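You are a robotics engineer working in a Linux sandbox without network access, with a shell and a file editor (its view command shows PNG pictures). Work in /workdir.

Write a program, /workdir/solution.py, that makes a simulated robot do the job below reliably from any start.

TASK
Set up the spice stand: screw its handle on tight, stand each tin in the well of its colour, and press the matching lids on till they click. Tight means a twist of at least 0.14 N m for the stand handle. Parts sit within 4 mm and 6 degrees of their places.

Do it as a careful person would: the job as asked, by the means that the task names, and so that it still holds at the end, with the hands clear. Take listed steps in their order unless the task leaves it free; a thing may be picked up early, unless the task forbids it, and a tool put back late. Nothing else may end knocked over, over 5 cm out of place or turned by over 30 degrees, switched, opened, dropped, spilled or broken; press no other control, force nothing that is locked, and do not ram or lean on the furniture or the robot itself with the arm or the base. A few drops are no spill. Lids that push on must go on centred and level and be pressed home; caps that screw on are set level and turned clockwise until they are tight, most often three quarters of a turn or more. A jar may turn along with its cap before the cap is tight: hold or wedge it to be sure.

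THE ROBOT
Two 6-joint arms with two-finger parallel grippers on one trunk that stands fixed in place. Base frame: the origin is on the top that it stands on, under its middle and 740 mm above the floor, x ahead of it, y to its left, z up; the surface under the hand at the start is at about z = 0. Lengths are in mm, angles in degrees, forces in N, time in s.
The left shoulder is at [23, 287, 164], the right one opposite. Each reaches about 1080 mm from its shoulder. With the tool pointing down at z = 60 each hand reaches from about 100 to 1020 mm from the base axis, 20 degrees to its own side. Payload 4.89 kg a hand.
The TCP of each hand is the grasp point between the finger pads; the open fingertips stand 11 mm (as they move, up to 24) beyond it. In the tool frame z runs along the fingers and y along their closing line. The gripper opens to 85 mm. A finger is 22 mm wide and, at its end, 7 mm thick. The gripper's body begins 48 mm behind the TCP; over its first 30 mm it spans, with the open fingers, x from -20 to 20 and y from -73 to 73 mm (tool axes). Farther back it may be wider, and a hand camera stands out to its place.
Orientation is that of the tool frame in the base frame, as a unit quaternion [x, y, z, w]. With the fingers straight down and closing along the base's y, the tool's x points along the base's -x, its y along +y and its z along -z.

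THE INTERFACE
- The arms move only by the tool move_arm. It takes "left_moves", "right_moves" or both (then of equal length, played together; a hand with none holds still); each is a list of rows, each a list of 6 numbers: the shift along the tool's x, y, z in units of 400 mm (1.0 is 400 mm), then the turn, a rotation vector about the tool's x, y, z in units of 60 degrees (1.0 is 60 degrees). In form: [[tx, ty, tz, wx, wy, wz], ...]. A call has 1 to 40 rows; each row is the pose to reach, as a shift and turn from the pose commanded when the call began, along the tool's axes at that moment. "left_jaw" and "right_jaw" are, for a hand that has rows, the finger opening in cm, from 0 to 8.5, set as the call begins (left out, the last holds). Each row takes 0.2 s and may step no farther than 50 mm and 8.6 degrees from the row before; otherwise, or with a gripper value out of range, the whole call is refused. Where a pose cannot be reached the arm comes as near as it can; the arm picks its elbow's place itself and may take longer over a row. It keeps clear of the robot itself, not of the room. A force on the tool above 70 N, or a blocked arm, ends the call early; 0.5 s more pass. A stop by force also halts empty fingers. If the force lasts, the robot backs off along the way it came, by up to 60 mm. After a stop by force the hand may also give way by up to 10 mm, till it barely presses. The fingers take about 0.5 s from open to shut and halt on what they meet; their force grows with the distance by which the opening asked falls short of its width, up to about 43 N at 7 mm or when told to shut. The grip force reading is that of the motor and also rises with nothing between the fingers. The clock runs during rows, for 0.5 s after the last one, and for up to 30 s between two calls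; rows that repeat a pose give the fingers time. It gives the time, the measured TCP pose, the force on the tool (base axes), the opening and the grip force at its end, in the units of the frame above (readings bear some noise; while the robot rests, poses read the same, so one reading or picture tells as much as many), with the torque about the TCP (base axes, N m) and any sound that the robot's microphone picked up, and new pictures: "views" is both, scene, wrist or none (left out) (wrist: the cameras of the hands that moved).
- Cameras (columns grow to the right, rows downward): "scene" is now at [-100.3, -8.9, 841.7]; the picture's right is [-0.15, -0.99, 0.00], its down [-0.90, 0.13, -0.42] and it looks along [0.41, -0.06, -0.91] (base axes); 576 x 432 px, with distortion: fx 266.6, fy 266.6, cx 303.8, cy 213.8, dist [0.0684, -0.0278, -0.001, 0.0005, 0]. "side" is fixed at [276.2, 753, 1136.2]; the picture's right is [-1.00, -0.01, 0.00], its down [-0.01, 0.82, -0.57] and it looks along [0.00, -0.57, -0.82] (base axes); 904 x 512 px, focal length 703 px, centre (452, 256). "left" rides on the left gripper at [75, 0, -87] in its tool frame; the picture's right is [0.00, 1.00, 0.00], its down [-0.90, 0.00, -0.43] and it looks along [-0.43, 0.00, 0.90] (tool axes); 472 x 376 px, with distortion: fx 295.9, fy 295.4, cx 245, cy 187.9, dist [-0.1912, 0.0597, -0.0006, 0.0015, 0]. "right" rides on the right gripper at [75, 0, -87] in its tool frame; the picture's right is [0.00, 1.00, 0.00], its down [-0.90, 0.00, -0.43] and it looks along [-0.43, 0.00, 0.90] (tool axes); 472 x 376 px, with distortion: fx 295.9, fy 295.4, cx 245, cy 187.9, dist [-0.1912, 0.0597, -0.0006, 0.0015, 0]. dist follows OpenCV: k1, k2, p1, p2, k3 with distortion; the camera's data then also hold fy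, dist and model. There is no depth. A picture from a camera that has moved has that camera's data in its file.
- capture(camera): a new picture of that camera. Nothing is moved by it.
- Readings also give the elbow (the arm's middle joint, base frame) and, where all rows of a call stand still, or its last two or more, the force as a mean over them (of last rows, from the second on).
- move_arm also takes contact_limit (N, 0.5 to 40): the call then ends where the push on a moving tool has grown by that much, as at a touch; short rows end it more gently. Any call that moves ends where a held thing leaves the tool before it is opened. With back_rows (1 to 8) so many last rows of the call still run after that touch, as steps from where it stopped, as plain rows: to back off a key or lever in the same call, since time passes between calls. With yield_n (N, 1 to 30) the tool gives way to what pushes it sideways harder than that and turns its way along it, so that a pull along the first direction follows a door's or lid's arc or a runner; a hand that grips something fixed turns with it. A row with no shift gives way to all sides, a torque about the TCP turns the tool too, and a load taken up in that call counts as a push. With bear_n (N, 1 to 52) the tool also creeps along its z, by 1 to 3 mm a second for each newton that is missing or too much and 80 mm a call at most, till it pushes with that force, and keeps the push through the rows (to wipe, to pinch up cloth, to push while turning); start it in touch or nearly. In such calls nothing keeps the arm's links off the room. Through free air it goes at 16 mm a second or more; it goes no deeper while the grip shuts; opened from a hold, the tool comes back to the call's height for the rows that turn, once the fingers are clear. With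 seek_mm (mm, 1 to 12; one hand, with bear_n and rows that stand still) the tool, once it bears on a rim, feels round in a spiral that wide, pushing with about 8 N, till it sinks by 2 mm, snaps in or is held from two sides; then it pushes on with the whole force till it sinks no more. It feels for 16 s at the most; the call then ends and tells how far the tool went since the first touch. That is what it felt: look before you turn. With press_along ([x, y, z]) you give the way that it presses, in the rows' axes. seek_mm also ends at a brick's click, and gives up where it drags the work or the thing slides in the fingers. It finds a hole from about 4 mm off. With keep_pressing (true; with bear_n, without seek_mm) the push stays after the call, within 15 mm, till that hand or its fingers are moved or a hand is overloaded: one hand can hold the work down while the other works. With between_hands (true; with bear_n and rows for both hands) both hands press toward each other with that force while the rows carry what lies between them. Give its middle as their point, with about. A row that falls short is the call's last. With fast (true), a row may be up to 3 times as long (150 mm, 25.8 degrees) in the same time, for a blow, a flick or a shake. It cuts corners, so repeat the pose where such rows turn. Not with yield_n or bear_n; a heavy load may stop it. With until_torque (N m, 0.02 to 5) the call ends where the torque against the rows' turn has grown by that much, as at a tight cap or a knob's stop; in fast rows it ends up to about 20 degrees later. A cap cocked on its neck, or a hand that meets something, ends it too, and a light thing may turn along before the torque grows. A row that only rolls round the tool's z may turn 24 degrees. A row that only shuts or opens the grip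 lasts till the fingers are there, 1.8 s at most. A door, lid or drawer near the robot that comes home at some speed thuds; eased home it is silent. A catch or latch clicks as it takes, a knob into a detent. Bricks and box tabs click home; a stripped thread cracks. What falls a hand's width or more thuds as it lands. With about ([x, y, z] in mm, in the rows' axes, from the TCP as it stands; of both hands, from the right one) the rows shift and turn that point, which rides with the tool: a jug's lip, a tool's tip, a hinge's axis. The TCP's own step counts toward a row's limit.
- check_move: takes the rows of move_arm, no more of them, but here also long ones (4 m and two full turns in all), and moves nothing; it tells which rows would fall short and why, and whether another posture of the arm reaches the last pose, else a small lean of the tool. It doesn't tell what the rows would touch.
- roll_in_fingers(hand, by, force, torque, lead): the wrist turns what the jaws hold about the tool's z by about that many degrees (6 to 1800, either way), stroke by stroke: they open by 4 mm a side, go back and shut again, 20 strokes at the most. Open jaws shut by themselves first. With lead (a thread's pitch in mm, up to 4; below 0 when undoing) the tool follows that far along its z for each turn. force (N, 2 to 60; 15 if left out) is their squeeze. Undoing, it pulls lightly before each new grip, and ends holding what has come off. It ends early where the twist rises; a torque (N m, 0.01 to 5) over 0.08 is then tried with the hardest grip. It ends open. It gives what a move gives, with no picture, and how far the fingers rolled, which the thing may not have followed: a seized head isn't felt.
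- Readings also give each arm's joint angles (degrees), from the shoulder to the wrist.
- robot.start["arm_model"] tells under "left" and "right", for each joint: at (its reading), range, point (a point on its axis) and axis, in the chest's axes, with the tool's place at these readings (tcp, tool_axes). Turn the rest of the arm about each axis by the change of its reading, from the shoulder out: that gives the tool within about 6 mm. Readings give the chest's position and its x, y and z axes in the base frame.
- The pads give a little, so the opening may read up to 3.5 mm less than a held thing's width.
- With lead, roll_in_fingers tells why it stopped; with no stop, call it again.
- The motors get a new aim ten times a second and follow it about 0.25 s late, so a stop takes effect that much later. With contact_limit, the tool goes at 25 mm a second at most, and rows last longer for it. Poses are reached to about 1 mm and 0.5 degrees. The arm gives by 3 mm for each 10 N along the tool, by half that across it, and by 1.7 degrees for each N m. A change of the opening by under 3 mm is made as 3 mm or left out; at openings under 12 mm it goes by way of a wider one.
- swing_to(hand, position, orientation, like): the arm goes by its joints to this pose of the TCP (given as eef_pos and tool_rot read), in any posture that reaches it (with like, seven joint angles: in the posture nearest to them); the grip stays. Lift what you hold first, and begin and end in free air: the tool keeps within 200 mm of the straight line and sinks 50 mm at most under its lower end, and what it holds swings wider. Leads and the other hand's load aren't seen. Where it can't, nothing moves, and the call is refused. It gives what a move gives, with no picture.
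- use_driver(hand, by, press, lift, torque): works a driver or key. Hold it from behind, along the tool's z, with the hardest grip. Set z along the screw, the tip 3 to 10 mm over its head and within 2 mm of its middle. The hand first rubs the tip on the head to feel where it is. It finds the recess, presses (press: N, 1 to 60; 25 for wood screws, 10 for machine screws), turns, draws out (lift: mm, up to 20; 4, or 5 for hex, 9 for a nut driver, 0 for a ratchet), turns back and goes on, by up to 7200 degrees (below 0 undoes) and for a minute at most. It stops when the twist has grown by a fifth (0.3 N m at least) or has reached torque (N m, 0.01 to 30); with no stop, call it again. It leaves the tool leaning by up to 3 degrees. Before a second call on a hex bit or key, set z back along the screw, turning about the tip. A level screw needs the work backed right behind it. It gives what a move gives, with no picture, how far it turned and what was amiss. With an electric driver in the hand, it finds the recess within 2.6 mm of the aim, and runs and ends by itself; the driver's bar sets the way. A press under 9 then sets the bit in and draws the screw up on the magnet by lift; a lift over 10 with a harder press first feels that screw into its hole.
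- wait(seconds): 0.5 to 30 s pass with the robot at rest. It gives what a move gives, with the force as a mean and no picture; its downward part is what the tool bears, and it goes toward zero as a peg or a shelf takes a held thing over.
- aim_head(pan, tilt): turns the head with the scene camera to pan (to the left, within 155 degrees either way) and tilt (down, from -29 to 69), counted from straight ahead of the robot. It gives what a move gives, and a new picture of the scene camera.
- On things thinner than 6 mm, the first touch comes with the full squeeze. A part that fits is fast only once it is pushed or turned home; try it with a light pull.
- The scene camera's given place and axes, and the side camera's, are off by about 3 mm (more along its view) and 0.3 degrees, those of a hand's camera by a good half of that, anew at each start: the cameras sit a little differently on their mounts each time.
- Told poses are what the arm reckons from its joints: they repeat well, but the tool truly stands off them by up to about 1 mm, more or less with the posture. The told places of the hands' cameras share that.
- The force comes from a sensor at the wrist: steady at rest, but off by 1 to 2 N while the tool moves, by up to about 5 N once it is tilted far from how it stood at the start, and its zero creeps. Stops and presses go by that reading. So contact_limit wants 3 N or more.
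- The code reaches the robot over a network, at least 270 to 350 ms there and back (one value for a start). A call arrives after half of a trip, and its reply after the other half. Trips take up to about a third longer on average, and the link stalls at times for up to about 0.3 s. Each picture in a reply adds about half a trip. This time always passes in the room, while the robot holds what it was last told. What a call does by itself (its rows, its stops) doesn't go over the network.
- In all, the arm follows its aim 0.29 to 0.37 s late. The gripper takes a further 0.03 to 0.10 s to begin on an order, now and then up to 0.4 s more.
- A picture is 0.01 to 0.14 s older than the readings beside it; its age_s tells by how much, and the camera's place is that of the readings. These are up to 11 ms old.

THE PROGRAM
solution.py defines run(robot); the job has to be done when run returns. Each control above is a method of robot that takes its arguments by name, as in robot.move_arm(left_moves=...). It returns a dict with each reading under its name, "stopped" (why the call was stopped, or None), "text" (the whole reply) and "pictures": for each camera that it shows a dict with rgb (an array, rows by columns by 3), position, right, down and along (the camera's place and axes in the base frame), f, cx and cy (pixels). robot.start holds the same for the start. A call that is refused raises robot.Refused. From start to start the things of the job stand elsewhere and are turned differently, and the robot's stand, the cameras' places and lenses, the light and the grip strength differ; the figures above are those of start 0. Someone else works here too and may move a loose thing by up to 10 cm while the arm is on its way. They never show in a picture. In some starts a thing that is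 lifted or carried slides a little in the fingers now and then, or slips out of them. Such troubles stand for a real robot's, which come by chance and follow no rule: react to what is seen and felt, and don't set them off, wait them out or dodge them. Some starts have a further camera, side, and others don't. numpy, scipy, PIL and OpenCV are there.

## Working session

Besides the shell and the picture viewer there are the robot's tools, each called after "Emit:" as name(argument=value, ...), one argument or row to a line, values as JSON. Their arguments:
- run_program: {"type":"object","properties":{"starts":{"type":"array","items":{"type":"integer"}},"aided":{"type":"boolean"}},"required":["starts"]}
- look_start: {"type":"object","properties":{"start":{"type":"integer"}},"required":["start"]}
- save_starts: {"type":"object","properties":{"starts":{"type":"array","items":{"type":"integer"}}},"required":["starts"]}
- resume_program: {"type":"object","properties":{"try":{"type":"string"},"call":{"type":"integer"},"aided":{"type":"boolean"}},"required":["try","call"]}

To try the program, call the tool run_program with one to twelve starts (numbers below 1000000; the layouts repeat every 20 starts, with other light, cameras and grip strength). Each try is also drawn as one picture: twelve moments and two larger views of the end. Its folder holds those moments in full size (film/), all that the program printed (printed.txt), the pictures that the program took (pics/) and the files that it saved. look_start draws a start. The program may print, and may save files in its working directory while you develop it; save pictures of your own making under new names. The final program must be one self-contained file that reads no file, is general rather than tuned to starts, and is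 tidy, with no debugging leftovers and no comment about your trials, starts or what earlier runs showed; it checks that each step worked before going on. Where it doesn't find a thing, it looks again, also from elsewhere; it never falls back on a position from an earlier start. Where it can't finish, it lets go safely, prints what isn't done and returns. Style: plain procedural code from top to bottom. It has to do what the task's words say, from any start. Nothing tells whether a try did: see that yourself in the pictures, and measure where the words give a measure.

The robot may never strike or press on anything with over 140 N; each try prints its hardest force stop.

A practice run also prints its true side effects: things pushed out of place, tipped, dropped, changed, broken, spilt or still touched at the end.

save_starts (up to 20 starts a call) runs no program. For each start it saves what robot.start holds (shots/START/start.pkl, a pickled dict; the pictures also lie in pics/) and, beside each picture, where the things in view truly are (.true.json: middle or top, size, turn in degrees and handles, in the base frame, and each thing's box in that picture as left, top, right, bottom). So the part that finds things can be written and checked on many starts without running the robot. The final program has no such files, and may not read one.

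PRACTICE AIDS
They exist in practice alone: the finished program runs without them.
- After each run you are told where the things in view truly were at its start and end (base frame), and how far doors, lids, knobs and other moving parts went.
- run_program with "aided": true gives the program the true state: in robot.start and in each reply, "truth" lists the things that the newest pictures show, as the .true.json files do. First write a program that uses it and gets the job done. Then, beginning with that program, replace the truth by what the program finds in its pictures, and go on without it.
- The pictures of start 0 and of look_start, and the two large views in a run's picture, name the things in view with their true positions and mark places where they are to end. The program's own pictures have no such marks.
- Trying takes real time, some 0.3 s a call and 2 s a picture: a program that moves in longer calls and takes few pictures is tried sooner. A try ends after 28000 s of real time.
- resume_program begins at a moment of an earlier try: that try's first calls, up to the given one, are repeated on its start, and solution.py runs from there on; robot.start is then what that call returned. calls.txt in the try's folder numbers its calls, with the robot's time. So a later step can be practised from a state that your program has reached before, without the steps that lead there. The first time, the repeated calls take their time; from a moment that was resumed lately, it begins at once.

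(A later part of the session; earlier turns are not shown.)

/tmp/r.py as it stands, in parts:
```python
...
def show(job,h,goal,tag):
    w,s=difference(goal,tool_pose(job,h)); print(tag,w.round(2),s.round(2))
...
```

```bash
cd /workdir && cut -c1-200 runs/013_start0/printed.txt | head -150
```

```text
[26 29s]  find stand [290. -34.  10.] -271 0.66
[46 62s]  NAMING 13 13 missing []
[46 62s] survey True {'left': [-1.4, 0.5, 2.7, -0.2, 0.0, 0.1], 'right': [-0.2, 0.4, 0.1, -0.2, -0.0, -0.2]} stand [289.9 -36.7  10. ] -271 missing []
[51 83s]  examine handle True ('[251.0, -413.7, 22.8] tilt 82', 0.7) true [249.0, -416.0, 21.0] 83
[53 85s]  examine handle True ('[250.8, -413.9, 22.7] tilt 82', 0.71) true [249.0, -416.0, 21.0] 83
[58 93s]  in hand [0.2 0.5 0.1] swivel 0.2 0.59 [251.4, -413.5, 52.9] tilt 82
[58 93s] pick handle 60 right 20.9
[61 99s]  in hand [-0.8  0.2  0.4] swivel 0.1 0.66 [300.4, -374.8, 79.9] tilt 0
[64 104s]     ! move_arm ['stopped in row 7 (right hand): TOUCH'] [307.0, -389.5, 65.4] F [0.2, 0.9, 1.5] Mz 0.12 w 20.9
[66 108s] set down [ 334. -435.   95.]
[71 112s]  examine handle True ('[300.6, -373.9, 56.5] tilt 0', 0.54) true [299.0, -374.0, 57.0] 0
[73 114s]  examine handle True ('[300.3, -373.8, 56.5] tilt 0', 0.55) true [299.0, -374.0, 57.0] 0
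[78 123s]  in hand [ 0.9  1.  -0.2] swivel 0.4 0.59 [299.4, -372.6, 85.9] tilt 0
[78 123s] pick handle 0 right 28.8
[81 127s]  in hand [ 0.  -0.9 -0.3] swivel 0.2 0.53 [290.4, -37.3, 152.3] tilt 0
[81 127s]  seat True [291. -35.  40.] stand [291. -35.  10.] -270.8 0.86
[83 129s]  in hand [-0.3  0.1 -0.3] swivel 0.0 0.57 [290.8, -35.2, 106.8] tilt 0
[83 129s]  seat True [291.  -34.9  40. ] stand [291.  -34.9  10. ] -270.8 0.84
[87 137s]     ! move_arm ['stopped in row 7 (right hand): TOUCH'] [291.4, -35.4, 129.0] F [-0.4, -0.4, 0.5] Mz 0.0 w 28.8
[87 137s]  short 0.8 off [ 0.7 -0.7] F [-0.4, -0.4, 0.5]
[88 156s]     ! roll_in_fingers ['fingers rolled: 240.0'] [290.9, -36.2, 128.1] F [-0.5, 0.0, 0.1] Mz -0.01 w 42.0
[89 174s]     ! roll_in_fingers ['fingers rolled: 240.0'] [290.4, -36.6, 127.0] F [0.1, -0.5, -0.1] Mz -0.01 w 42.0
[90 202s]     ! roll_in_fingers ['fingers rolled: 240.0'] [290.2, -36.4, 126.5] F [-0.3, -0.3, -0.1] Mz 0.01 w 42.0
[91 221s]     ! roll_in_fingers ['fingers rolled: 240.0'] [290.1, -36.5, 125.3] F [-0.3, -0.1, -0.3] Mz -0.01 w 41.5
[92 246s]     ! roll_in_fingers ['fingers rolled: 110.0', 'stopped: the twist at the wrist rose to the torque asked for'] [289.8, -37.1, 124.6] F [-0.4, -0.3, -0.1] Mz 0.0 w 42.0
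[94 249s]  twist 0.23
[95 251s]  twist 0.22
[96 252s]  twist 0.46
[99 256s]  in place handle True [290.5, -36.4, 83.0] tilt 0 0.54 true [290.0, -37.0, 83.0] 0
[99 256s] == put_on handle True
[102 260s]      ! check left hand would fall short: row 25, 26, 27 (row 25: joint 6 at its end (1 is at the shoulder); short by 3.0 mm and 45.0 degrees; another posture of the arm reaches the last pos
[103 260s]      ! check left hand would fall short: row 25, 26, 27, 28 (row 25: joint 6 at its end (1 is at the shoulder); short by 3.0 mm and 45.0 degrees; another posture of the arm reaches the last
[104 260s]      ! check left hand would fall short: row 25, 26, 27, 28, 29 (row 25: joint 6 at its end (1 is at the shoulder); short by 3.0 mm and 45.0 degrees; another posture of the arm reaches the 
[105 260s]      ! check left hand would fall short: row 25, 26, 27, 28, 29, 30, 31 (row 25: joint 6 at its end (1 is at the shoulder); short by 3.0 mm and 45.0 degrees; another posture of the arm reac
[106 260s]      ! check left hand would fall short: row 25, 26, 27, 28, 29, 30, 31, 32 (row 25: joint 6 at its end (1 is at the shoulder); short by 3.0 mm and 45.0 degrees; another posture of the arm 
[107 260s]      ! check left hand would fall short: row 27, 28, 29, 30, 31, 32, 33, 34, 35, 36 (row 27: joint 6 at its end (1 is at the shoulder); short by 3.0 mm and 45.0 degrees; another posture of 
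[108 260s]      ! check left hand would fall short: row 31, 32, 33, 34, 35, 36, 37, 38 (row 31: joint 6 at its end (1 is at the shoulder); short by 2.0 mm and 47.0 degrees; another posture of the arm 
[109 260s]      ! check left hand would fall short: row 31, 32, 33, 34, 35, 36, 37, 38, 39, 40 (row 31: joint 6 at its end (1 is at the shoulder); short by 3.0 mm and 47.0 degrees; another posture of 
[109 260s]  NO ROUTE left [444. 450. 289.] [162. 199.  97.]
[110 260s]      ! check left hand would fall short: row 25, 26, 27 (row 25: joint 6 at its end (1 is at the shoulder); short by 4.0 mm and 57.0 degrees; another posture of the arm reaches the last pos
[111 260s]      ! check left hand would fall short: row 25, 26, 27, 28 (row 25: joint 6 at its end (1 is at the shoulder); short by 4.0 mm and 57.0 degrees; another posture of the arm reaches the last
[112 260s]      ! check left hand would fall short: row 25, 26, 27, 28, 29 (row 25: joint 6 at its end (1 is at the shoulder); short by 3.0 mm and 57.0 degrees; another posture of the arm reaches the 
[113 260s]      ! check left hand would fall short: row 25, 26, 27, 28, 29, 30, 31 (row 25: joint 6 at its end (1 is at the shoulder); short by 3.0 mm and 57.0 degrees; another posture of the arm reac
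[114 260s]      ! check left hand would fall short: row 25, 26, 27, 28, 29, 30, 31, 32 (row 25: joint 6 at its end (1 is at the shoulder); short by 3.0 mm and 57.0 degrees; another posture of the arm 
[115 260s]      ! check left hand would fall short: row 27, 28, 29, 30, 31, 32, 33, 34, 35, 36 (row 27: joint 6 at its end (1 is at the shoulder); short by 3.0 mm and 57.0 degrees; another posture of 
[116 260s]      ! check left hand would fall short: row 31, 32, 33, 34, 35, 36, 37, 38 (row 31: joint 6 at its end (1 is at the shoulder); short by 4.0 mm and 59.0 degrees; another posture of the arm 
[117 260s]      ! check left hand would fall short: row 31, 32, 33, 34, 35, 36, 37, 38, 39, 40 (row 31: joint 6 at its end (1 is at the shoulder); short by 4.0 mm and 60.0 degrees; another posture of 
[117 260s]  NO ROUTE left [444. 450. 289.] [163. 187.  95.]
[117 260s] pick white tin 60 FAILED 28.8
[118 260s]      ! check left hand would fall short: row 25, 26, 27 (row 25: joint 6 at its end (1 is at the shoulder); short by 3.0 mm and 45.0 degrees; another posture of the arm reaches the last pos
[119 260s]      ! check left hand would fall short: row 25, 26, 27, 28 (row 25: joint 6 at its end (1 is at the shoulder); short by 3.0 mm and 45.0 degrees; another posture of the arm reaches the last
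[120 260s]      ! check left hand would fall short: row 25, 26, 27, 28, 29 (row 25: joint 6 at its end (1 is at the shoulder); short by 3.0 mm and 45.0 degrees; another posture of the arm reaches the 
[121 260s]      ! check left hand would fall short: row 25, 26, 27, 28, 29, 30, 31 (row 25: joint 6 at its end (1 is at the shoulder); short by 3.0 mm and 45.0 degrees; another posture of the arm reac
[122 260s]      ! check left hand would fall short: row 25, 26, 27, 28, 29, 30, 31, 32 (row 25: joint 6 at its end (1 is at the shoulder); short by 3.0 mm and 45.0 degrees; another posture of the arm 
[123 260s]      ! check left hand would fall short: row 27, 28, 29, 30, 31, 32, 33, 34, 35, 36 (row 27: joint 6 at its end (1 is at the shoulder); short by 3.0 mm and 45.0 degrees; another posture of 
[124 260s]      ! check left hand would fall short: row 31, 32, 33, 34, 35, 36, 37, 38 (row 31: joint 6 at its end (1 is at the shoulder); short by 2.0 mm and 47.0 degrees; another posture of the arm 
[125 260s]      ! check left hand would fall short: row 31, 32, 33, 34, 35, 36, 37, 38, 39, 40 (row 31: joint 6 at its end (1 is at the shoulder); short by 3.0 mm and 47.0 degrees; another posture of 
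[125 260s]  NO ROUTE left [444. 450. 289.] [162. 199.  97.]
[126 260s]      ! check left hand would fall short: row 25, 26, 27 (row 25: joint 6 at its end (1 is at the shoulder); short by 4.0 mm and 57.0 degrees; another posture of the arm reaches the last pos
[127 260s]      ! check left hand would fall short: row 25, 26, 27, 28 (row 25: joint 6 at its end (1 is at the shoulder); short by 4.0 mm and 57.0 degrees; another posture of the arm reaches the last
[128 260s]      ! check left hand would fall short: row 25, 26, 27, 28, 29 (row 25: joint 6 at its end (1 is at the shoulder); short by 3.0 mm and 57.0 degrees; another posture of the arm reaches the 
[129 260s]      ! check left hand would fall short: row 25, 26, 27, 28, 29, 30, 31 (row 25: joint 6 at its end (1 is at the shoulder); short by 3.0 mm and 57.0 degrees; another posture of the arm reac
[130 260s]      ! check left hand would fall short: row 25, 26, 27, 28, 29, 30, 31, 32 (row 25: joint 6 at its end (1 is at the shoulder); short by 3.0 mm and 57.0 degrees; another posture of the arm 
[131 260s]      ! check left hand would fall short: row 27, 28, 29, 30, 31, 32, 33, 34, 35, 36 (row 27: joint 6 at its end (1 is at the shoulder); short by 3.0 mm and 57.0 degrees; another posture of 
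[132 260s]      ! check left hand would fall short: row 31, 32, 33, 34, 35, 36, 37, 38 (row 31: joint 6 at its end (1 is at the shoulder); short by 4.0 mm and 59.0 degrees; another posture of the arm 
[133 260s]      ! check left hand would fall short: row 31, 32, 33, 34, 35, 36, 37, 38, 39, 40 (row 31: joint 6 at its end (1 is at the shoulder); short by 4.0 mm and 60.0 degrees; another posture of 
[133 260s]  NO ROUTE left [444. 450. 289.] [163. 187.  95.]
[133 260s] pick white tin 60 FAILED 28.8
[134 260s]      ! check left hand would fall short: row 25, 26, 27 (row 25: joint 6 at its end (1 is at the shoulder); short by 3.0 mm and 45.0 degrees; another posture of the arm reaches the last pos
[135 260s]      ! check left hand would fall short: row 25, 26, 27, 28 (row 25: joint 6 at its end (1 is at the shoulder); short by 3.0 mm and 45.0 degrees; another posture of the arm reaches the last
[136 260s]      ! check left hand would fall short: row 25, 26, 27, 28, 29 (row 25: joint 6 at its end (1 is at the shoulder); short by 3.0 mm and 45.0 degrees; another posture of the arm reaches the 
[137 260s]      ! check left hand would fall short: row 25, 26, 27, 28, 29, 30, 31 (row 25: joint 6 at its end (1 is at the shoulder); short by 3.0 mm and 45.0 degrees; another posture of the arm reac
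[138 260s]      ! check left hand would fall short: row 25, 26, 27, 28, 29, 30, 31, 32 (row 25: joint 6 at its end (1 is at the shoulder); short by 3.0 mm and 45.0 degrees; another posture of the arm 
[139 260s]      ! check left hand would fall short: row 27, 28, 29, 30, 31, 32, 33, 34, 35, 36 (row 27: joint 6 at its end (1 is at the shoulder); short by 3.0 mm and 45.0 degrees; another posture of 
[140 260s]      ! check left hand would fall short: row 31, 32, 33, 34, 35, 36, 37, 38 (row 31: joint 6 at its end (1 is at the shoulder); short by 2.0 mm and 47.0 degrees; another posture of the arm 
[141 260s]      ! check left hand would fall short: row 31, 32, 33, 34, 35, 36, 37, 38, 39, 40 (row 31: joint 6 at its end (1 is at the shoulder); short by 3.0 mm and 47.0 degrees; another posture of 
[141 260s]  NO ROUTE left [444. 450. 289.] [162. 199.  97.]
[142 260s]      ! check left hand would fall short: row 25, 26, 27 (row 25: joint 6 at its end (1 is at the shoulder); short by 4.0 mm and 57.0 degrees; another posture of the arm reaches the last pos
[143 260s]      ! check left hand would fall short: row 25, 26, 27, 28 (row 25: joint 6 at its end (1 is at the shoulder); short by 4.0 mm and 57.0 degrees; another posture of the arm reaches the last
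[144 260s]      ! check left hand would fall short: row 25, 26, 27, 28, 29 (row 25: joint 6 at its end (1 is at the shoulder); short by 3.0 mm and 57.0 degrees; another posture of the arm reaches the 
[145 260s]      ! check left hand would fall short: row 25, 26, 27, 28, 29, 30, 31 (row 25: joint 6 at its end (1 is at the shoulder); short by 3.0 mm and 57.0 degrees; another posture of the arm reac
[146 260s]      ! check left hand would fall short: row 25, 26, 27, 28, 29, 30, 31, 32 (row 25: joint 6 at its end (1 is at the shoulder); short by 3.0 mm and 57.0 degrees; another posture of the arm 
[147 260s]      ! check left hand would fall short: row 27, 28, 29, 30, 31, 32, 33, 34, 35, 36 (row 27: joint 6 at its end (1 is at the shoulder); short by 3.0 mm and 57.0 degrees; another posture of 
[148 260s]      ! check left hand would fall short: row 31, 32, 33, 34, 35, 36, 37, 38 (row 31: joint 6 at its end (1 is at the shoulder); short by 4.0 mm and 59.0 degrees; another posture of the arm 
[149 260s]      ! check left hand would fall short: row 31, 32, 33, 34, 35, 36, 37, 38, 39, 40 (row 31: joint 6 at its end (1 is at the shoulder); short by 4.0 mm and 60.0 degrees; another posture of 
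[149 260s]  NO ROUTE left [444. 450. 289.] [163. 187.  95.]
[149 260s] pick white tin 60 FAILED 28.8
[150 260s]      ! check left hand would fall short: row 25, 26, 27 (row 25: joint 6 at its end (1 is at the shoulder); short by 3.0 mm and 45.0 degrees; another posture of the arm reaches the last pos
[151 260s]      ! check left hand would fall short: row 25, 26, 27, 28 (row 25: joint 6 at its end (1 is at the shoulder); short by 3.0 mm and 45.0 degrees; another posture of the arm reaches the last
[152 260s]      ! check left hand would fall short: row 25, 26, 27, 28, 29 (row 25: joint 6 at its end (1 is at the shoulder); short by 3.0 mm and 45.0 degrees; another posture of the arm reaches the 
[153 260s]      ! check left hand would fall short: row 25, 26, 27, 28, 29, 30, 31 (row 25: joint 6 at its end (1 is at the shoulder); short by 3.0 mm and 45.0 degrees; another posture of the arm reac
[154 260s]      ! check left hand would fall short: row 25, 26, 27, 28, 29, 30, 31, 32 (row 25: joint 6 at its end (1 is at the shoulder); short by 3.0 mm and 45.0 degrees; another posture of the arm 
[155 260s]      ! check left hand would fall short: row 27, 28, 29, 30, 31, 32, 33, 34, 35, 36 (row 27: joint 6 at its end (1 is at the shoulder); short by 3.0 mm and 45.0 degrees; another posture of 
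[156 260s]      ! check left hand would fall short: row 31, 32, 33, 34, 35, 36, 37, 38 (row 31: joint 6 at its end (1 is at the shoulder); short by 2.0 mm and 47.0 degrees; another posture of the arm 
[157 260s]      ! check left hand would fall short: row 31, 32, 33, 34, 35, 36, 37, 38, 39, 40 (row 31: joint 6 at its end (1 is at the shoulder); short by 3.0 mm and 47.0 degrees; another posture of 
[157 260s]  NO ROUTE left [444. 450. 289.] [162. 199.  97.]
[158 260s]      ! check left hand would fall short: row 25, 26, 27 (row 25: joint 6 at its end (1 is at the shoulder); short by 4.0 mm and 57.0 degrees; another posture of the arm reaches the last pos
[159 260s]      ! check left hand would fall short: row 25, 26, 27, 28 (row 25: joint 6 at its end (1 is at the shoulder); short by 4.0 mm and 57.0 degrees; another posture of the arm reaches the last
[160 260s]      ! check left hand would fall short: row 25, 26, 27, 28, 29 (row 25: joint 6 at its end (1 is at the shoulder); short by 3.0 mm and 57.0 degrees; another posture of the arm reaches the 
[161 260s]      ! check left hand would fall short: row 25, 26, 27, 28, 29, 30, 31 (row 25: joint 6 at its end (1 is at the shoulder); short by 3.0 mm and 57.0 degrees; another posture of the arm reac
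[162 260s]      ! check left hand would fall short: row 25, 26, 27, 28, 29, 30, 31, 32 (row 25: joint 6 at its end (1 is at the shoulder); short by 3.0 mm and 57.0 degrees; another posture of the arm 
[163 260s]      ! check left hand would fall short: row 27, 28, 29, 30, 31, 32, 33, 34, 35, 36 (row 27: joint 6 at its end (1 is at the shoulder); short by 3.0 mm and 57.0 degrees; another posture of 
[164 260s]      ! check left hand would fall short: row 31, 32, 33, 34, 35, 36, 37, 38 (row 31: joint 6 at its end (1 is at the shoulder); short by 4.0 mm and 59.0 degrees; another posture of the arm 
[165 260s]      ! check left hand would fall short: row 31, 32, 33, 34, 35, 36, 37, 38, 39, 40 (row 31: joint 6 at its end (1 is at the shoulder); short by 4.0 mm and 60.0 degrees; another posture of 
[165 260s]  NO ROUTE left [444. 450. 289.] [163. 187.  95.]
[165 260s] pick white tin 60 FAILED 28.8
[166 260s]      ! check left hand would fall short: row 25, 26, 27 (row 25: joint 6 at its end (1 is at the shoulder); short by 3.0 mm and 45.0 degrees; another posture of the arm reaches the last pos
[167 260s]      ! check left hand would fall short: row 25, 26, 27, 28 (row 25: joint 6 at its end (1 is at the shoulder); short by 3.0 mm and 45.0 degrees; another posture of the arm reaches the last
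[168 260s]      ! check left hand would fall short: row 25, 26, 27, 28, 29 (row 25: joint 6 at its end (1 is at the shoulder); short by 3.0 mm and 45.0 degrees; another posture of the arm reaches the 
[169 260s]      ! check left hand would fall short: row 25, 26, 27, 28, 29, 30, 31 (row 25: joint 6 at its end (1 is at the shoulder); short by 3.0 mm and 45.0 degrees; another posture of the arm reac
[170 260s]      ! check left hand would fall short: row 25, 26, 27, 28, 29, 30, 31, 32 (row 25: joint 6 at its end (1 is at the shoulder); short by 3.0 mm and 45.0 degrees; another posture of the arm 
[171 260s]      ! check left hand would fall short: row 27, 28, 29, 30, 31, 32, 33, 34, 35, 36 (row 27: joint 6 at its end (1 is at the shoulder); short by 3.0 mm and 45.0 degrees; another posture of 
[172 260s]      ! check left hand would fall short: row 31, 32, 33, 34, 35, 36, 37, 38 (row 31: joint 6 at its end (1 is at the shoulder); short by 2.0 mm and 47.0 degrees; another posture of the arm 
[173 260s]      ! check left hand would fall short: row 31, 32, 33, 34, 35, 36, 37, 38, 39, 40 (row 31: joint 6 at its end (1 is at the shoulder); short by 3.0 mm and 47.0 degrees; another posture of 
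[173 260s]  NO ROUTE left [444. 450. 289.] [162. 199.  97.]
[174 260s]      ! check left hand would fall short: row 25, 26, 27 (row 25: joint 6 at its end (1 is at the shoulder); short by 4.0 mm and 57.0 degrees; another posture of the arm reaches the last pos
[175 260s]      ! check left hand would fall short: row 25, 26, 27, 28 (row 25: joint 6 at its end (1 is at the shoulder); short by 4.0 mm and 57.0 degrees; another posture of the arm reaches the last
[176 260s]      ! check left hand would fall short: row 25, 26, 27, 28, 29 (row 25: joint 6 at its end (1 is at the shoulder); short by 3.0 mm and 57.0 degrees; another posture of the arm reaches the 
[177 260s]      ! check left hand would fall short: row 25, 26, 27, 28, 29, 30, 31 (row 25: joint 6 at its end (1 is at the shoulder); short by 3.0 mm and 57.0 degrees; another posture of the arm reac
[178 260s]      ! check left hand would fall short: row 25, 26, 27, 28, 29, 30, 31, 32 (row 25: joint 6 at its end (1 is at the shoulder); short by 3.0 mm and 57.0 degrees; another posture of the arm 
[179 260s]      ! check left hand would fall short: row 27, 28, 29, 30, 31, 32, 33, 34, 35, 36 (row 27: joint 6 at its end (1 is at the shoulder); short by 3.0 mm and 57.0 degrees; another posture of 
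[180 260s]      ! check left hand would fall short: row 31, 32, 33, 34, 35, 36, 37, 38 (row 31: joint 6 at its end (1 is at the shoulder); short by 4.0 mm and 59.0 degrees; another posture of the arm 
[181 260s]      ! check left hand would fall short: row 31, 32, 33, 34, 35, 36, 37, 38, 39, 40 (row 31: joint 6 at its end (1 is at the shoulder); short by 4.0 mm and 60.0 degrees; another posture of 
[181 260s]  NO ROUTE left [444. 450. 289.] [163. 187.  95.]
[181 260s] pick white tin 60 FAILED 28.8
[182 260s]      ! check left hand would fall short: row 25, 26, 27 (row 25: joint 6 at its end (1 is at the shoulder); short by 3.0 mm and 45.0 degrees; another posture of the arm reaches the last pos
[183 260s]      ! check left hand would fall short: row 25, 26, 27, 28 (row 25: joint 6 at its end (1 is at the shoulder); short by 3.0 mm and 45.0 degrees; another posture of the arm reaches the last
[184 260s]      ! check left hand would fall short: row 25, 26, 27, 28, 29 (row 25: joint 6 at its end (1 is at the shoulder); short by 3.0 mm and 45.0 degrees; another posture of the arm reaches the 
[185 260s]      ! check left hand would fall short: row 25, 26, 27, 28, 29, 30, 31 (row 25: joint 6 at its end (1 is at the shoulder); short by 3.0 mm and 45.0 degrees; another posture of the arm reac
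[186 260s]      ! check left hand would fall short: row 25, 26, 27, 28, 29, 30, 31, 32 (row 25: joint 6 at its end (1 is at the shoulder); short by 3.0 mm and 45.0 degrees; another posture of the arm 
[187 260s]      ! check left hand would fall short: row 27, 28, 29, 30, 31, 32, 33, 34, 35, 36 (row 27: joint 6 at its end (1 is at the shoulder); short by 3.0 mm and 45.0 degrees; another posture of 
[188 260s]      ! check left hand would fall short: row 31, 32, 33, 34, 35, 36, 37, 38 (row 31: joint 6 at its end (1 is at the shoulder); short by 2.0 mm and 47.0 degrees; another posture of the arm 
[189 260s]      ! check left hand would fall short: row 31, 32, 33, 34, 35, 36, 37, 38, 39, 40 (row 31: joint 6 at its end (1 is at the shoulder); short by 3.0 mm and 47.0 degrees; another posture of 
[189 260s]  NO ROUTE left [444. 450. 289.] [162. 199.  97.]
[190 260s]      ! check left hand would fall short: row 25, 26, 27 (row 25: joint 6 at its end (1 is at the shoulder); short by 4.0 mm and 57.0 degrees; another posture of the arm reaches the last pos
[191 260s]      ! check left hand would fall short: row 25, 26, 27, 28 (row 25: joint 6 at its end (1 is at the shoulder); short by 4.0 mm and 57.0 degrees; another posture of the arm reaches the last
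[192 260s]      ! check left hand would fall short: row 25, 26, 27, 28, 29 (row 25: joint 6 at its end (1 is at the shoulder); short by 3.0 mm and 57.0 degrees; another posture of the arm reaches the 
[193 260s]      ! check left hand would fall short: row 25, 26, 27, 28, 29, 30, 31 (row 25: joint 6 at its end (1 is at the shoulder); short by 3.0 mm and 57.0 degrees; another posture of the arm reac
[194 260s]      ! check left hand would fall short: row 25, 26, 27, 28, 29, 30, 31, 32 (row 25: joint 6 at its end (1 is at the shoulder); short by 3.0 mm and 57.0 degrees; another posture of the arm 
[195 260s]      ! check left hand would fall short: row 27, 28, 29, 30, 31, 32, 33, 34, 35, 36 (row 27: joint 6 at its end (1 is at the shoulder); short by 3.0 mm and 57.0 degrees; another posture of 
[196 260s]      ! check left hand would fall short: row 31, 32, 33, 34, 35, 36, 37, 38 (row 31: joint 6 at its end (1 is at the shoulder); short by 4.0 mm and 59.0 degrees; another posture of the arm 
[197 260s]      ! check left hand would fall short: row 31, 32, 33, 34, 35, 36, 37, 38, 39, 40 (row 31: joint 6 at its end (1 is at the shoulder); short by 4.0 mm and 60.0 degrees; another posture of 
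[197 260s]  NO ROUTE left [444. 450. 289.] [163. 187.  95.]
[197 260s] pick white tin 60 FAILED 28.8
[198 260s]      ! check left hand would fall short: row 25, 26, 27 (row 25: joint 6 at its end (1 is at the shoulder); short by 3.0 mm and 45.0 degrees; another posture of the arm reaches the last pos
[199 260s]      ! check left hand would fall short: row 25, 26, 27, 28 (row 25: joint 6 at its end (1 is at the shoulder); short by 3.0 mm and 45.0 degrees; another posture of the arm reaches the last
[200 260s]      ! check left hand would fall short: row 25, 26, 27, 28, 29 (row 25: joint 6 at its end (1 is at the shoulder); short by 3.0 mm and 45.0 degrees; another posture of the arm reaches the 
[201 260s]      ! check left hand would fall short: row 25, 26, 27, 28, 29, 30, 31 (row 25: joint 6 at its end (1 is at the shoulder); short by 3.0 mm and 45.0 degrees; another posture of the arm reac
[202 260s]      ! check left hand would fall short: row 25, 26, 27, 28, 29, 30, 31, 32 (row 25: joint 6 at its end (1 is at the shoulder); short by 3.0 mm and 45.0 degrees; another posture of the arm 
[203 260s]      ! check left hand would fall short: row 27, 28, 29, 30, 31, 32, 33, 34, 35, 36 (row 27: joint 6 at its end (1 is at the shoulder); short by 3.0 mm and 45.0 degrees; another posture of 
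```

View /workdir/runs/013_start0/film.png

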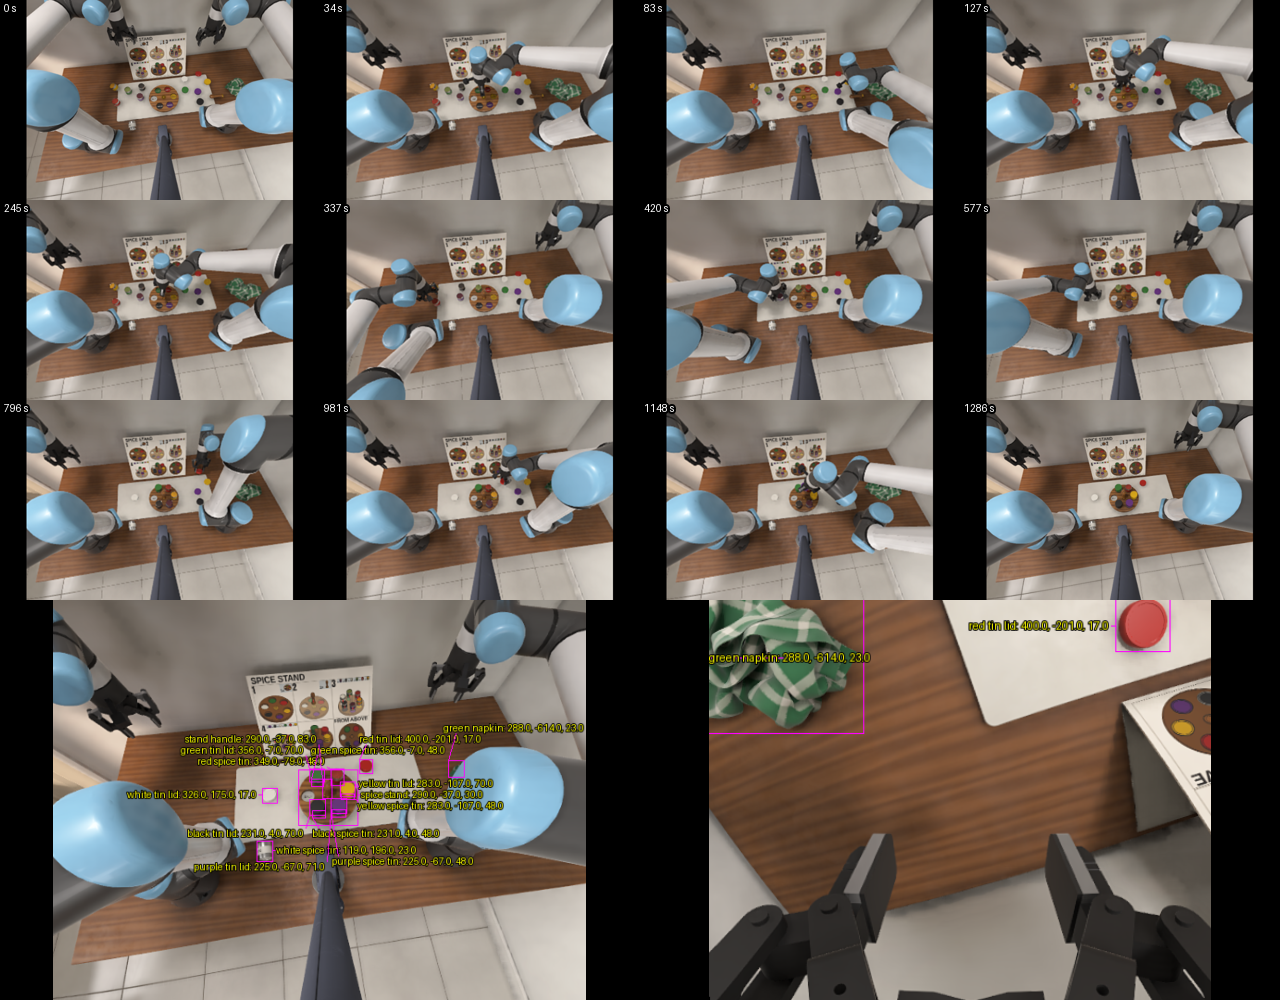

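```bash
cd /workdir && cat > show.sh <<'E'
#!/bin/bash
# show.sh run from to : filtered log
grep -v '! check' runs/$1/printed.txt | awk -v a=${2:-0} -v b=${3:-99999} '{n=substr($1,2)+0; if (n>=a && n<=b) print}' | sed -e "s/! move_arm \['stopped in row \([0-9]*\) (\([lr]\)[a-z]* hand): TOUCH'\]/touch r\1/" -e 's/, /,/g' -e "s/[()']//g" -e 's/  */ /g' | cut -c1-170
E
chmod +x show.sh; ./show.sh 013_start0 230 | grep -v 'NO ROUTE left \[444' | head -130; grep '! check' runs/013_start0/printed.txt | sed -e 's/.*(row [0-9]*: //' -e 's/short by.*//' | sort | uniq -c
```

```text
[232 304s] examine green tin True [376.7,214.7,36.0] tilt 0,0.7 true [377.0,215.0,36.0] 0
[234 306s] examine green tin True [376.8,214.7,36.0] tilt 0,0.73 true [377.0,215.0,36.0] 0
[239 314s] in hand [ 0. -0.2 -0.2] swivel 0.0 0.7 [376.4,214.5,66.0] tilt 0
[239 314s] pick green tin 0 left 45.6
[242 318s] in hand [ 0.2 0. -0.7] swivel 0.1 0.8 [355.7,-5.5,118.0] tilt 0
[242 318s] seat True [355.1 -7.6 22. ] stand [289.7 -37.7 10. ] -275.3 0.85
[244 320s] in hand [0.6 0.2 0.1] swivel 0.4 0.83 [354.5,-6.9,72.2] tilt 0
[244 320s] seat True [355. -7.6 22. ] stand [289.6 -37.6 10. ] -275.3 0.83
[249 330s] touch r9 [356.0,-8.1,71.4] F [0.3,0.8,0.3] Mz 0.0 w 45.6
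[249 330s] short 1.1 off [-0.1 -0.4] F [0.3,0.8,0.3]
[252 334s] in place green tin True [356.1,-8.3,48.0] tilt 0 0.8 true [356.0,-8.0,48.0] 0
[252 334s] == put_on green tin True
[255 338s] examine red tin True [297.0,299.1,33.5] tilt 1,0.71 true [296.0,299.0,36.0] 0
[257 340s] examine red tin True [296.8,299.0,34.5] tilt 0,0.72 true [296.0,299.0,36.0] 0
[262 348s] in hand [-0.2 0.1 -1.2] swivel 0.1 0.77 [296.7,298.8,65.4] tilt 1
[262 348s] pick red tin 0 left 46.1
[267 354s] in hand [ 0.1 -0.6 -0.2] swivel 0.4 0.77 [347.6,-79.0,117.4] tilt 0
[267 354s] seat True [348.2 -79.2 22. ] stand [289.4 -37.6 10. ] -275.3 0.86
[269 356s] in hand [ 0.3 -0. -0.3] swivel 0.2 0.81 [347.8,-79.5,72.6] tilt 0
[269 356s] seat True [348.2 -79.6 22. ] stand [289.5 -37.9 10. ] -275.3 0.83
[274 367s] touch r10 [348.7,-79.5,70.1] F [0.4,0.2,0.4] Mz -0.02 w 46.1
[274 367s] short 0.7 off [-0.1 -0.1] F [0.4,0.2,0.4]
[277 370s] in place red tin True [348.6,-79.9,48.0] tilt 0 0.71 true [349.0,-79.0,48.0] 0
[277 370s] == put_on red tin True
[280 376s] examine yellow tin True [426.3,317.2,29.7] tilt 18,0.75 true [426.0,318.0,32.0] 18
[282 378s] examine yellow tin True [426.3,317.3,30.8] tilt 18,0.76 true [426.0,318.0,32.0] 18
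[287 387s] in hand [ 0. -0. -0.8] swivel 0.2 0.81 [425.7,317.4,61.3] tilt 18
[287 387s] pick yellow tin 0 left 46.1
[291 393s] in hand [ 0.7 0. -0.3] swivel 0.4 0.86 [283.7,-109.6,118.0] tilt 0
[291 393s] seat True [ 282.6 -109.1 22. ] stand [289.4 -37.5 10. ] -275.4 0.82
[293 395s] in hand [-0.3 -0. 0.1] swivel 0.2 0.86 [282.2,-108.5,72.0] tilt 0
[293 395s] seat True [ 282.5 -109.2 22. ] stand [289.4 -37.5 10. ] -275.5 0.82
[298 405s] touch r9 [282.2,-109.4,71.3] F [0.4,0.4,0.3] Mz -0.01 w 46.1
[298 405s] short 0.7 off [ 0.5 -0.1] F [0.4,0.4,0.3]
[301 409s] in place yellow tin True [282.6,-109.3,48.0] tilt 0 0.77 true [283.0,-109.0,48.0] 0
[301 409s] == put_on yellow tin True
[305 413s] examine purple tin True [312.7,130.3,36.0] tilt 0,0.71 true [313.0,131.0,36.0] 0
[307 416s] examine purple tin True [312.8,130.4,36.0] tilt 0,0.73 true [313.0,131.0,36.0] 0
[312 424s] in hand [ 0. 0.2 -1. ] swivel 0.1 0.72 [312.5,130.4,66.7] tilt 0
[312 424s] pick purple tin 0 left 45.6
[316 429s] in hand [ 0.6 -0.1 -0.9] swivel 0.1 0.75 [223.0,-67.7,117.9] tilt 0
[316 429s] seat True [224.1 -67.6 22. ] stand [289.6 -37.6 10. ] -275.4 0.83
[318 431s] in hand [ 0.3 -0. -0.2] swivel 0.2 0.85 [223.9,-67.2,72.5] tilt 0
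[318 431s] seat True [224.1 -67.6 22. ] stand [289.6 -37.7 10. ] -275.4 0.84
[323 442s] touch r8 [225.4,-67.9,71.5] F [0.7,0.1,0.7] Mz -0.03 w 45.6
[323 442s] short 2.6 off [-0.1 -0.3] F [0.7,0.1,0.7]
[326 445s] in place purple tin True [225.0,-68.0,48.0] tilt 0 0.78 true [225.0,-67.0,48.0] 0
[326 445s] == put_on purple tin True
[331 450s] examine black tin True [392.8,114.7,36.0] tilt 0,0.71 true [393.0,115.0,36.0] 0
[333 452s] examine black tin True [392.8,114.7,36.0] tilt 0,0.71 true [393.0,115.0,36.0] 0
[338 460s] in hand [ 0.4 -0.1 -0.8] swivel 0.1 0.71 [392.0,114.9,66.6] tilt 0
[338 460s] pick black tin 0 left 46.1
[344 467s] in hand [ 0. -0.1 -0.1] swivel 0.4 0.76 [231.0,2.9,116.0] tilt 0
[344 467s] seat True [230.8 3.6 22. ] stand [289.8 -37.8 10. ] -275.1 0.88
[346 469s] in hand [ 0.6 0. -1. ] swivel 0.4 0.8 [230.6,4.2,73.3] tilt 0
[346 469s] seat True [230.8 3.6 22. ] stand [289.7 -37.7 10. ] -275.1 0.88
[349 477s] touch r8 [231.4,2.8,71.6] F [0.6,0.4,0.8] Mz -0.01 w 46.1
[349 477s] short 2.2 off [ 0.2 -0.3] F [0.6,0.4,0.8]
[352 480s] in place black tin True [230.7,2.7,48.0] tilt 0 0.73 true [231.0,3.0,48.0] 0
[352 480s] == put_on black tin True
[357 488s] examine white lid True [432.8,-217.9,17.0] tilt 0,0.62 true [431.0,-219.0,17.0] 0
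[359 490s] examine white lid True [432.7,-217.9,17.0] tilt 0,0.34 true [396.0,-258.0,17.0] 0
[364 500s] pick white lid 0 FAILED 46.1
[367 502s] examine white lid False GONE true [396.0,-258.0,17.0] 0
[367 502s] NAMING 1 6 missing []
[370 505s] examine white lid True [396.8,-257.6,17.0] tilt 0,0.6 true [396.0,-258.0,17.0] 0
[372 507s] examine white lid True [395.9,-257.8,17.0] tilt 0,0.5 true [396.0,-258.0,17.0] 0
[377 515s] in hand [ 0.8 0.5 -0.7] swivel 0.5 0.66 [395.3,-257.0,48.0] tilt 0
[377 515s] pick white lid 0 right 50.9
[386 531s] in hand [-0.5 -1.2 -0.2] swivel 0.1 0.62 [147.2,197.9,83.4] tilt 0
[386 531s] seat False [143.8 197.7 12. ] stand [289.7 -37.8 10. ] -275.3 0.86
[394 531s] NO ROUTE left [ 56. 823. 290.] [443. 451. 290.]
[401 547s] in hand [-0.2 0.9 -0.6] swivel 0.3 0.59 [310.4,-25.5,215.7] tilt 24
[404 551s] in hand [ 0.4 -0.5 0.3] swivel 0.4 0.59 [324.8,175.0,41.7] tilt 0
[407 557s] touch r9 [324.7,175.5,34.2] F [-0.6,0.0,0.5] Mz 0.0 w 50.9
[409 560s] set down [324. 175. 94.]
[409 560s] == put_on white lid FAILED
[414 569s] examine white lid True [324.3,174.9,20.2] tilt 5,0.79 true [325.0,175.0,17.0] 0
[416 571s] examine white lid True [324.4,174.8,19.8] tilt 5,0.78 true [325.0,175.0,17.0] 0
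[421 579s] in hand [-0. -0.4 0.2] swivel 0.1 0.63 [324.2,174.3,50.4] tilt 4
[421 579s] pick white lid 0 left 50.9
[424 582s] in hand [-0.1 0.1 0. ] swivel 0.2 0.7 [143.7,197.5,83.6] tilt 0
[424 582s] seat False [143.8 197.7 12. ] stand [289.7 -37.8 10. ] -275.3 0.79
[427 586s] in hand [ 0.7 0.2 -0.1] swivel 0.1 0.59 [300.1,-58.5,214.1] tilt 25
[430 589s] in hand [-0.6 -0.2 -0. ] swivel 0.1 0.72 [145.4,197.4,85.0] tilt 0
[430 589s] seat False [143.8 197.7 12. ] stand [289.3 -37.5 10. ] -275.4 0.65
[433 593s] in hand [ 0.1 -0. 0.1] swivel 0.0 0.67 [300.3,-56.3,214.7] tilt 25
[436 597s] in hand [0.1 0. 0. ] swivel 0.1 0.71 [143.5,196.6,84.6] tilt 0
[436 597s] seat False [143.8 197.7 12. ] stand [289.4 -37.6 10. ] -275.4 0.67
[439 601s] in hand [ 0.2 0.1 -0. ] swivel 0.1 0.61 [299.9,-57.6,213.8] tilt 25
[442 605s] in hand [-0.3 -0.2 -0.1] swivel 0.1 0.7 [143.8,197.3,85.7] tilt 0
[442 605s] seat False [143.8 197.7 12. ] stand [289.5 -37.6 10. ] -275.4 0.69
[445 609s] in hand [ 0.6 -0.2 0.1] swivel 0.1 0.66 [300.3,-57.0,213.7] tilt 25
[448 612s] in hand [-0.6 0.3 0.1] swivel 0.1 0.59 [326.2,173.8,41.7] tilt 0
[451 618s] touch r4 [325.9,175.0,38.2] F [-0.2,0.7,0.3] Mz -0.02 w 50.9
[453 621s] set down [326. 175. 98.]
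[453 621s] == put_on white lid FAILED
[456 622s] examine white lid True [325.9,174.7,20.1] tilt 5,0.79 true [327.0,175.0,17.0] 0
[458 625s] examine white lid True [325.9,174.5,19.9] tilt 5,0.78 true [327.0,175.0,17.0] 0
[463 633s] in hand [ 0.1 -0.1 0.4] swivel 0.2 0.61 [325.7,174.7,49.4] tilt 5
[463 633s] pick white lid 0 left 50.9
[466 636s] in hand [ 0.3 0.2 -0.2] swivel 0.3 0.68 [143.9,197.7,85.1] tilt 1
[466 636s] seat False [143.8 197.7 12. ] stand [289. -37.5 10. ] -275.4 0.68
[469 640s] in hand [ 0.5 -0.1 0.1] swivel 0.0 0.65 [299.0,-57.7,212.2] tilt 25
[472 644s] in hand [-0.7 -0.3 -0.2] swivel 0.1 0.71 [144.7,196.9,84.6] tilt 0
[472 644s] seat False [143.8 197.7 12. ] stand [289.1 -37.2 10. ] -275.4 0.64
[475 648s] in hand [ 0.9 0.4 -0. ] swivel 0.0 0.66 [300.6,-55.7,214.2] tilt 25
[478 651s] in hand [-0.9 -0.4 -0.1] swivel 0.1 0.71 [144.3,196.5,84.5] tilt 0
[478 651s] seat False [143.8 197.7 12. ] stand [289.3 -37.4 10. ] -275.3 0.71
[481 655s] in hand [ 0.7 0.4 -0. ] swivel 0.1 0.65 [301.3,-56.3,214.6] tilt 25
[484 659s] in hand [-0.5 -0.4 -0.2] swivel 0.0 0.7 [144.1,197.0,84.3] tilt 0
[484 659s] seat False [143.8 197.7 12. ] stand [289.2 -37.2 10. ] -275.3 0.62
[487 663s] in hand [0.3 0.3 0.1] swivel 0.1 0.65 [300.4,-56.9,214.3] tilt 25
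[490 666s] in hand [-0.5 -0.2 0.2] swivel 0.1 0.56 [326.9,175.0,42.1] tilt 0
[493 672s] touch r4 [325.3,175.1,38.5] F [0.7,0.6,0.8] Mz -0.02 w 50.9
[495 675s] set down [326. 175. 98.]
[495 675s] == put_on white lid FAILED
[498 677s] examine white lid True [324.8,174.8,20.1] tilt 5,0.79 true [326.0,175.0,17.0] 0
[500 679s] examine white lid True [324.9,174.9,19.9] tilt 5,0.78 true [326.0,175.0,17.0] 0
[505 687s] in hand [ 0.2 -0.3 0.2] swivel 0.0 0.59 [324.3,174.8,49.5] tilt 5
[505 687s] pick white lid 0 left 50.4
[508 690s] in hand [-0. 0. -0.] swivel 0.2 0.72 [143.6,197.8,85.1] tilt 0
[508 690s] seat False [143.8 197.7 12. ] stand [289.3 -37.7 10. ] -275.3 0.69
[511 694s] in hand [ 0.7 -0. -0.1] swivel 0.1 0.66 [301.3,-57.0,213.7] tilt 25
[514 698s] in hand [-0.5 0.3 -0.1] swivel 0.1 0.7 [143.7,197.4,84.9] tilt 0
[514 698s] seat False [143.8 197.7 12. ] stand [289.3 -37.4 10. ] -275.5 0.67
[517 702s] in hand [ 0.4 -0.4 0.3] swivel 0.2 0.64 [301.9,-56.7,214.3] tilt 25
[520 706s] in hand [-0.2 -0. -0.1] swivel 0.1 0.72 [142.8,197.2,85.3] tilt 0
[520 706s] seat False [143.8 197.7 12. ] stand [289.3 -37.6 10. ] -275.3 0.65
[523 710s] in hand [ 0.3 0. -0.1] swivel 0.1 0.63 [300.8,-56.7,214.3] tilt 25
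    144 joint 6 at its end (1 is at the shoulder); 
      8 the arm would meet the other arm; 
```

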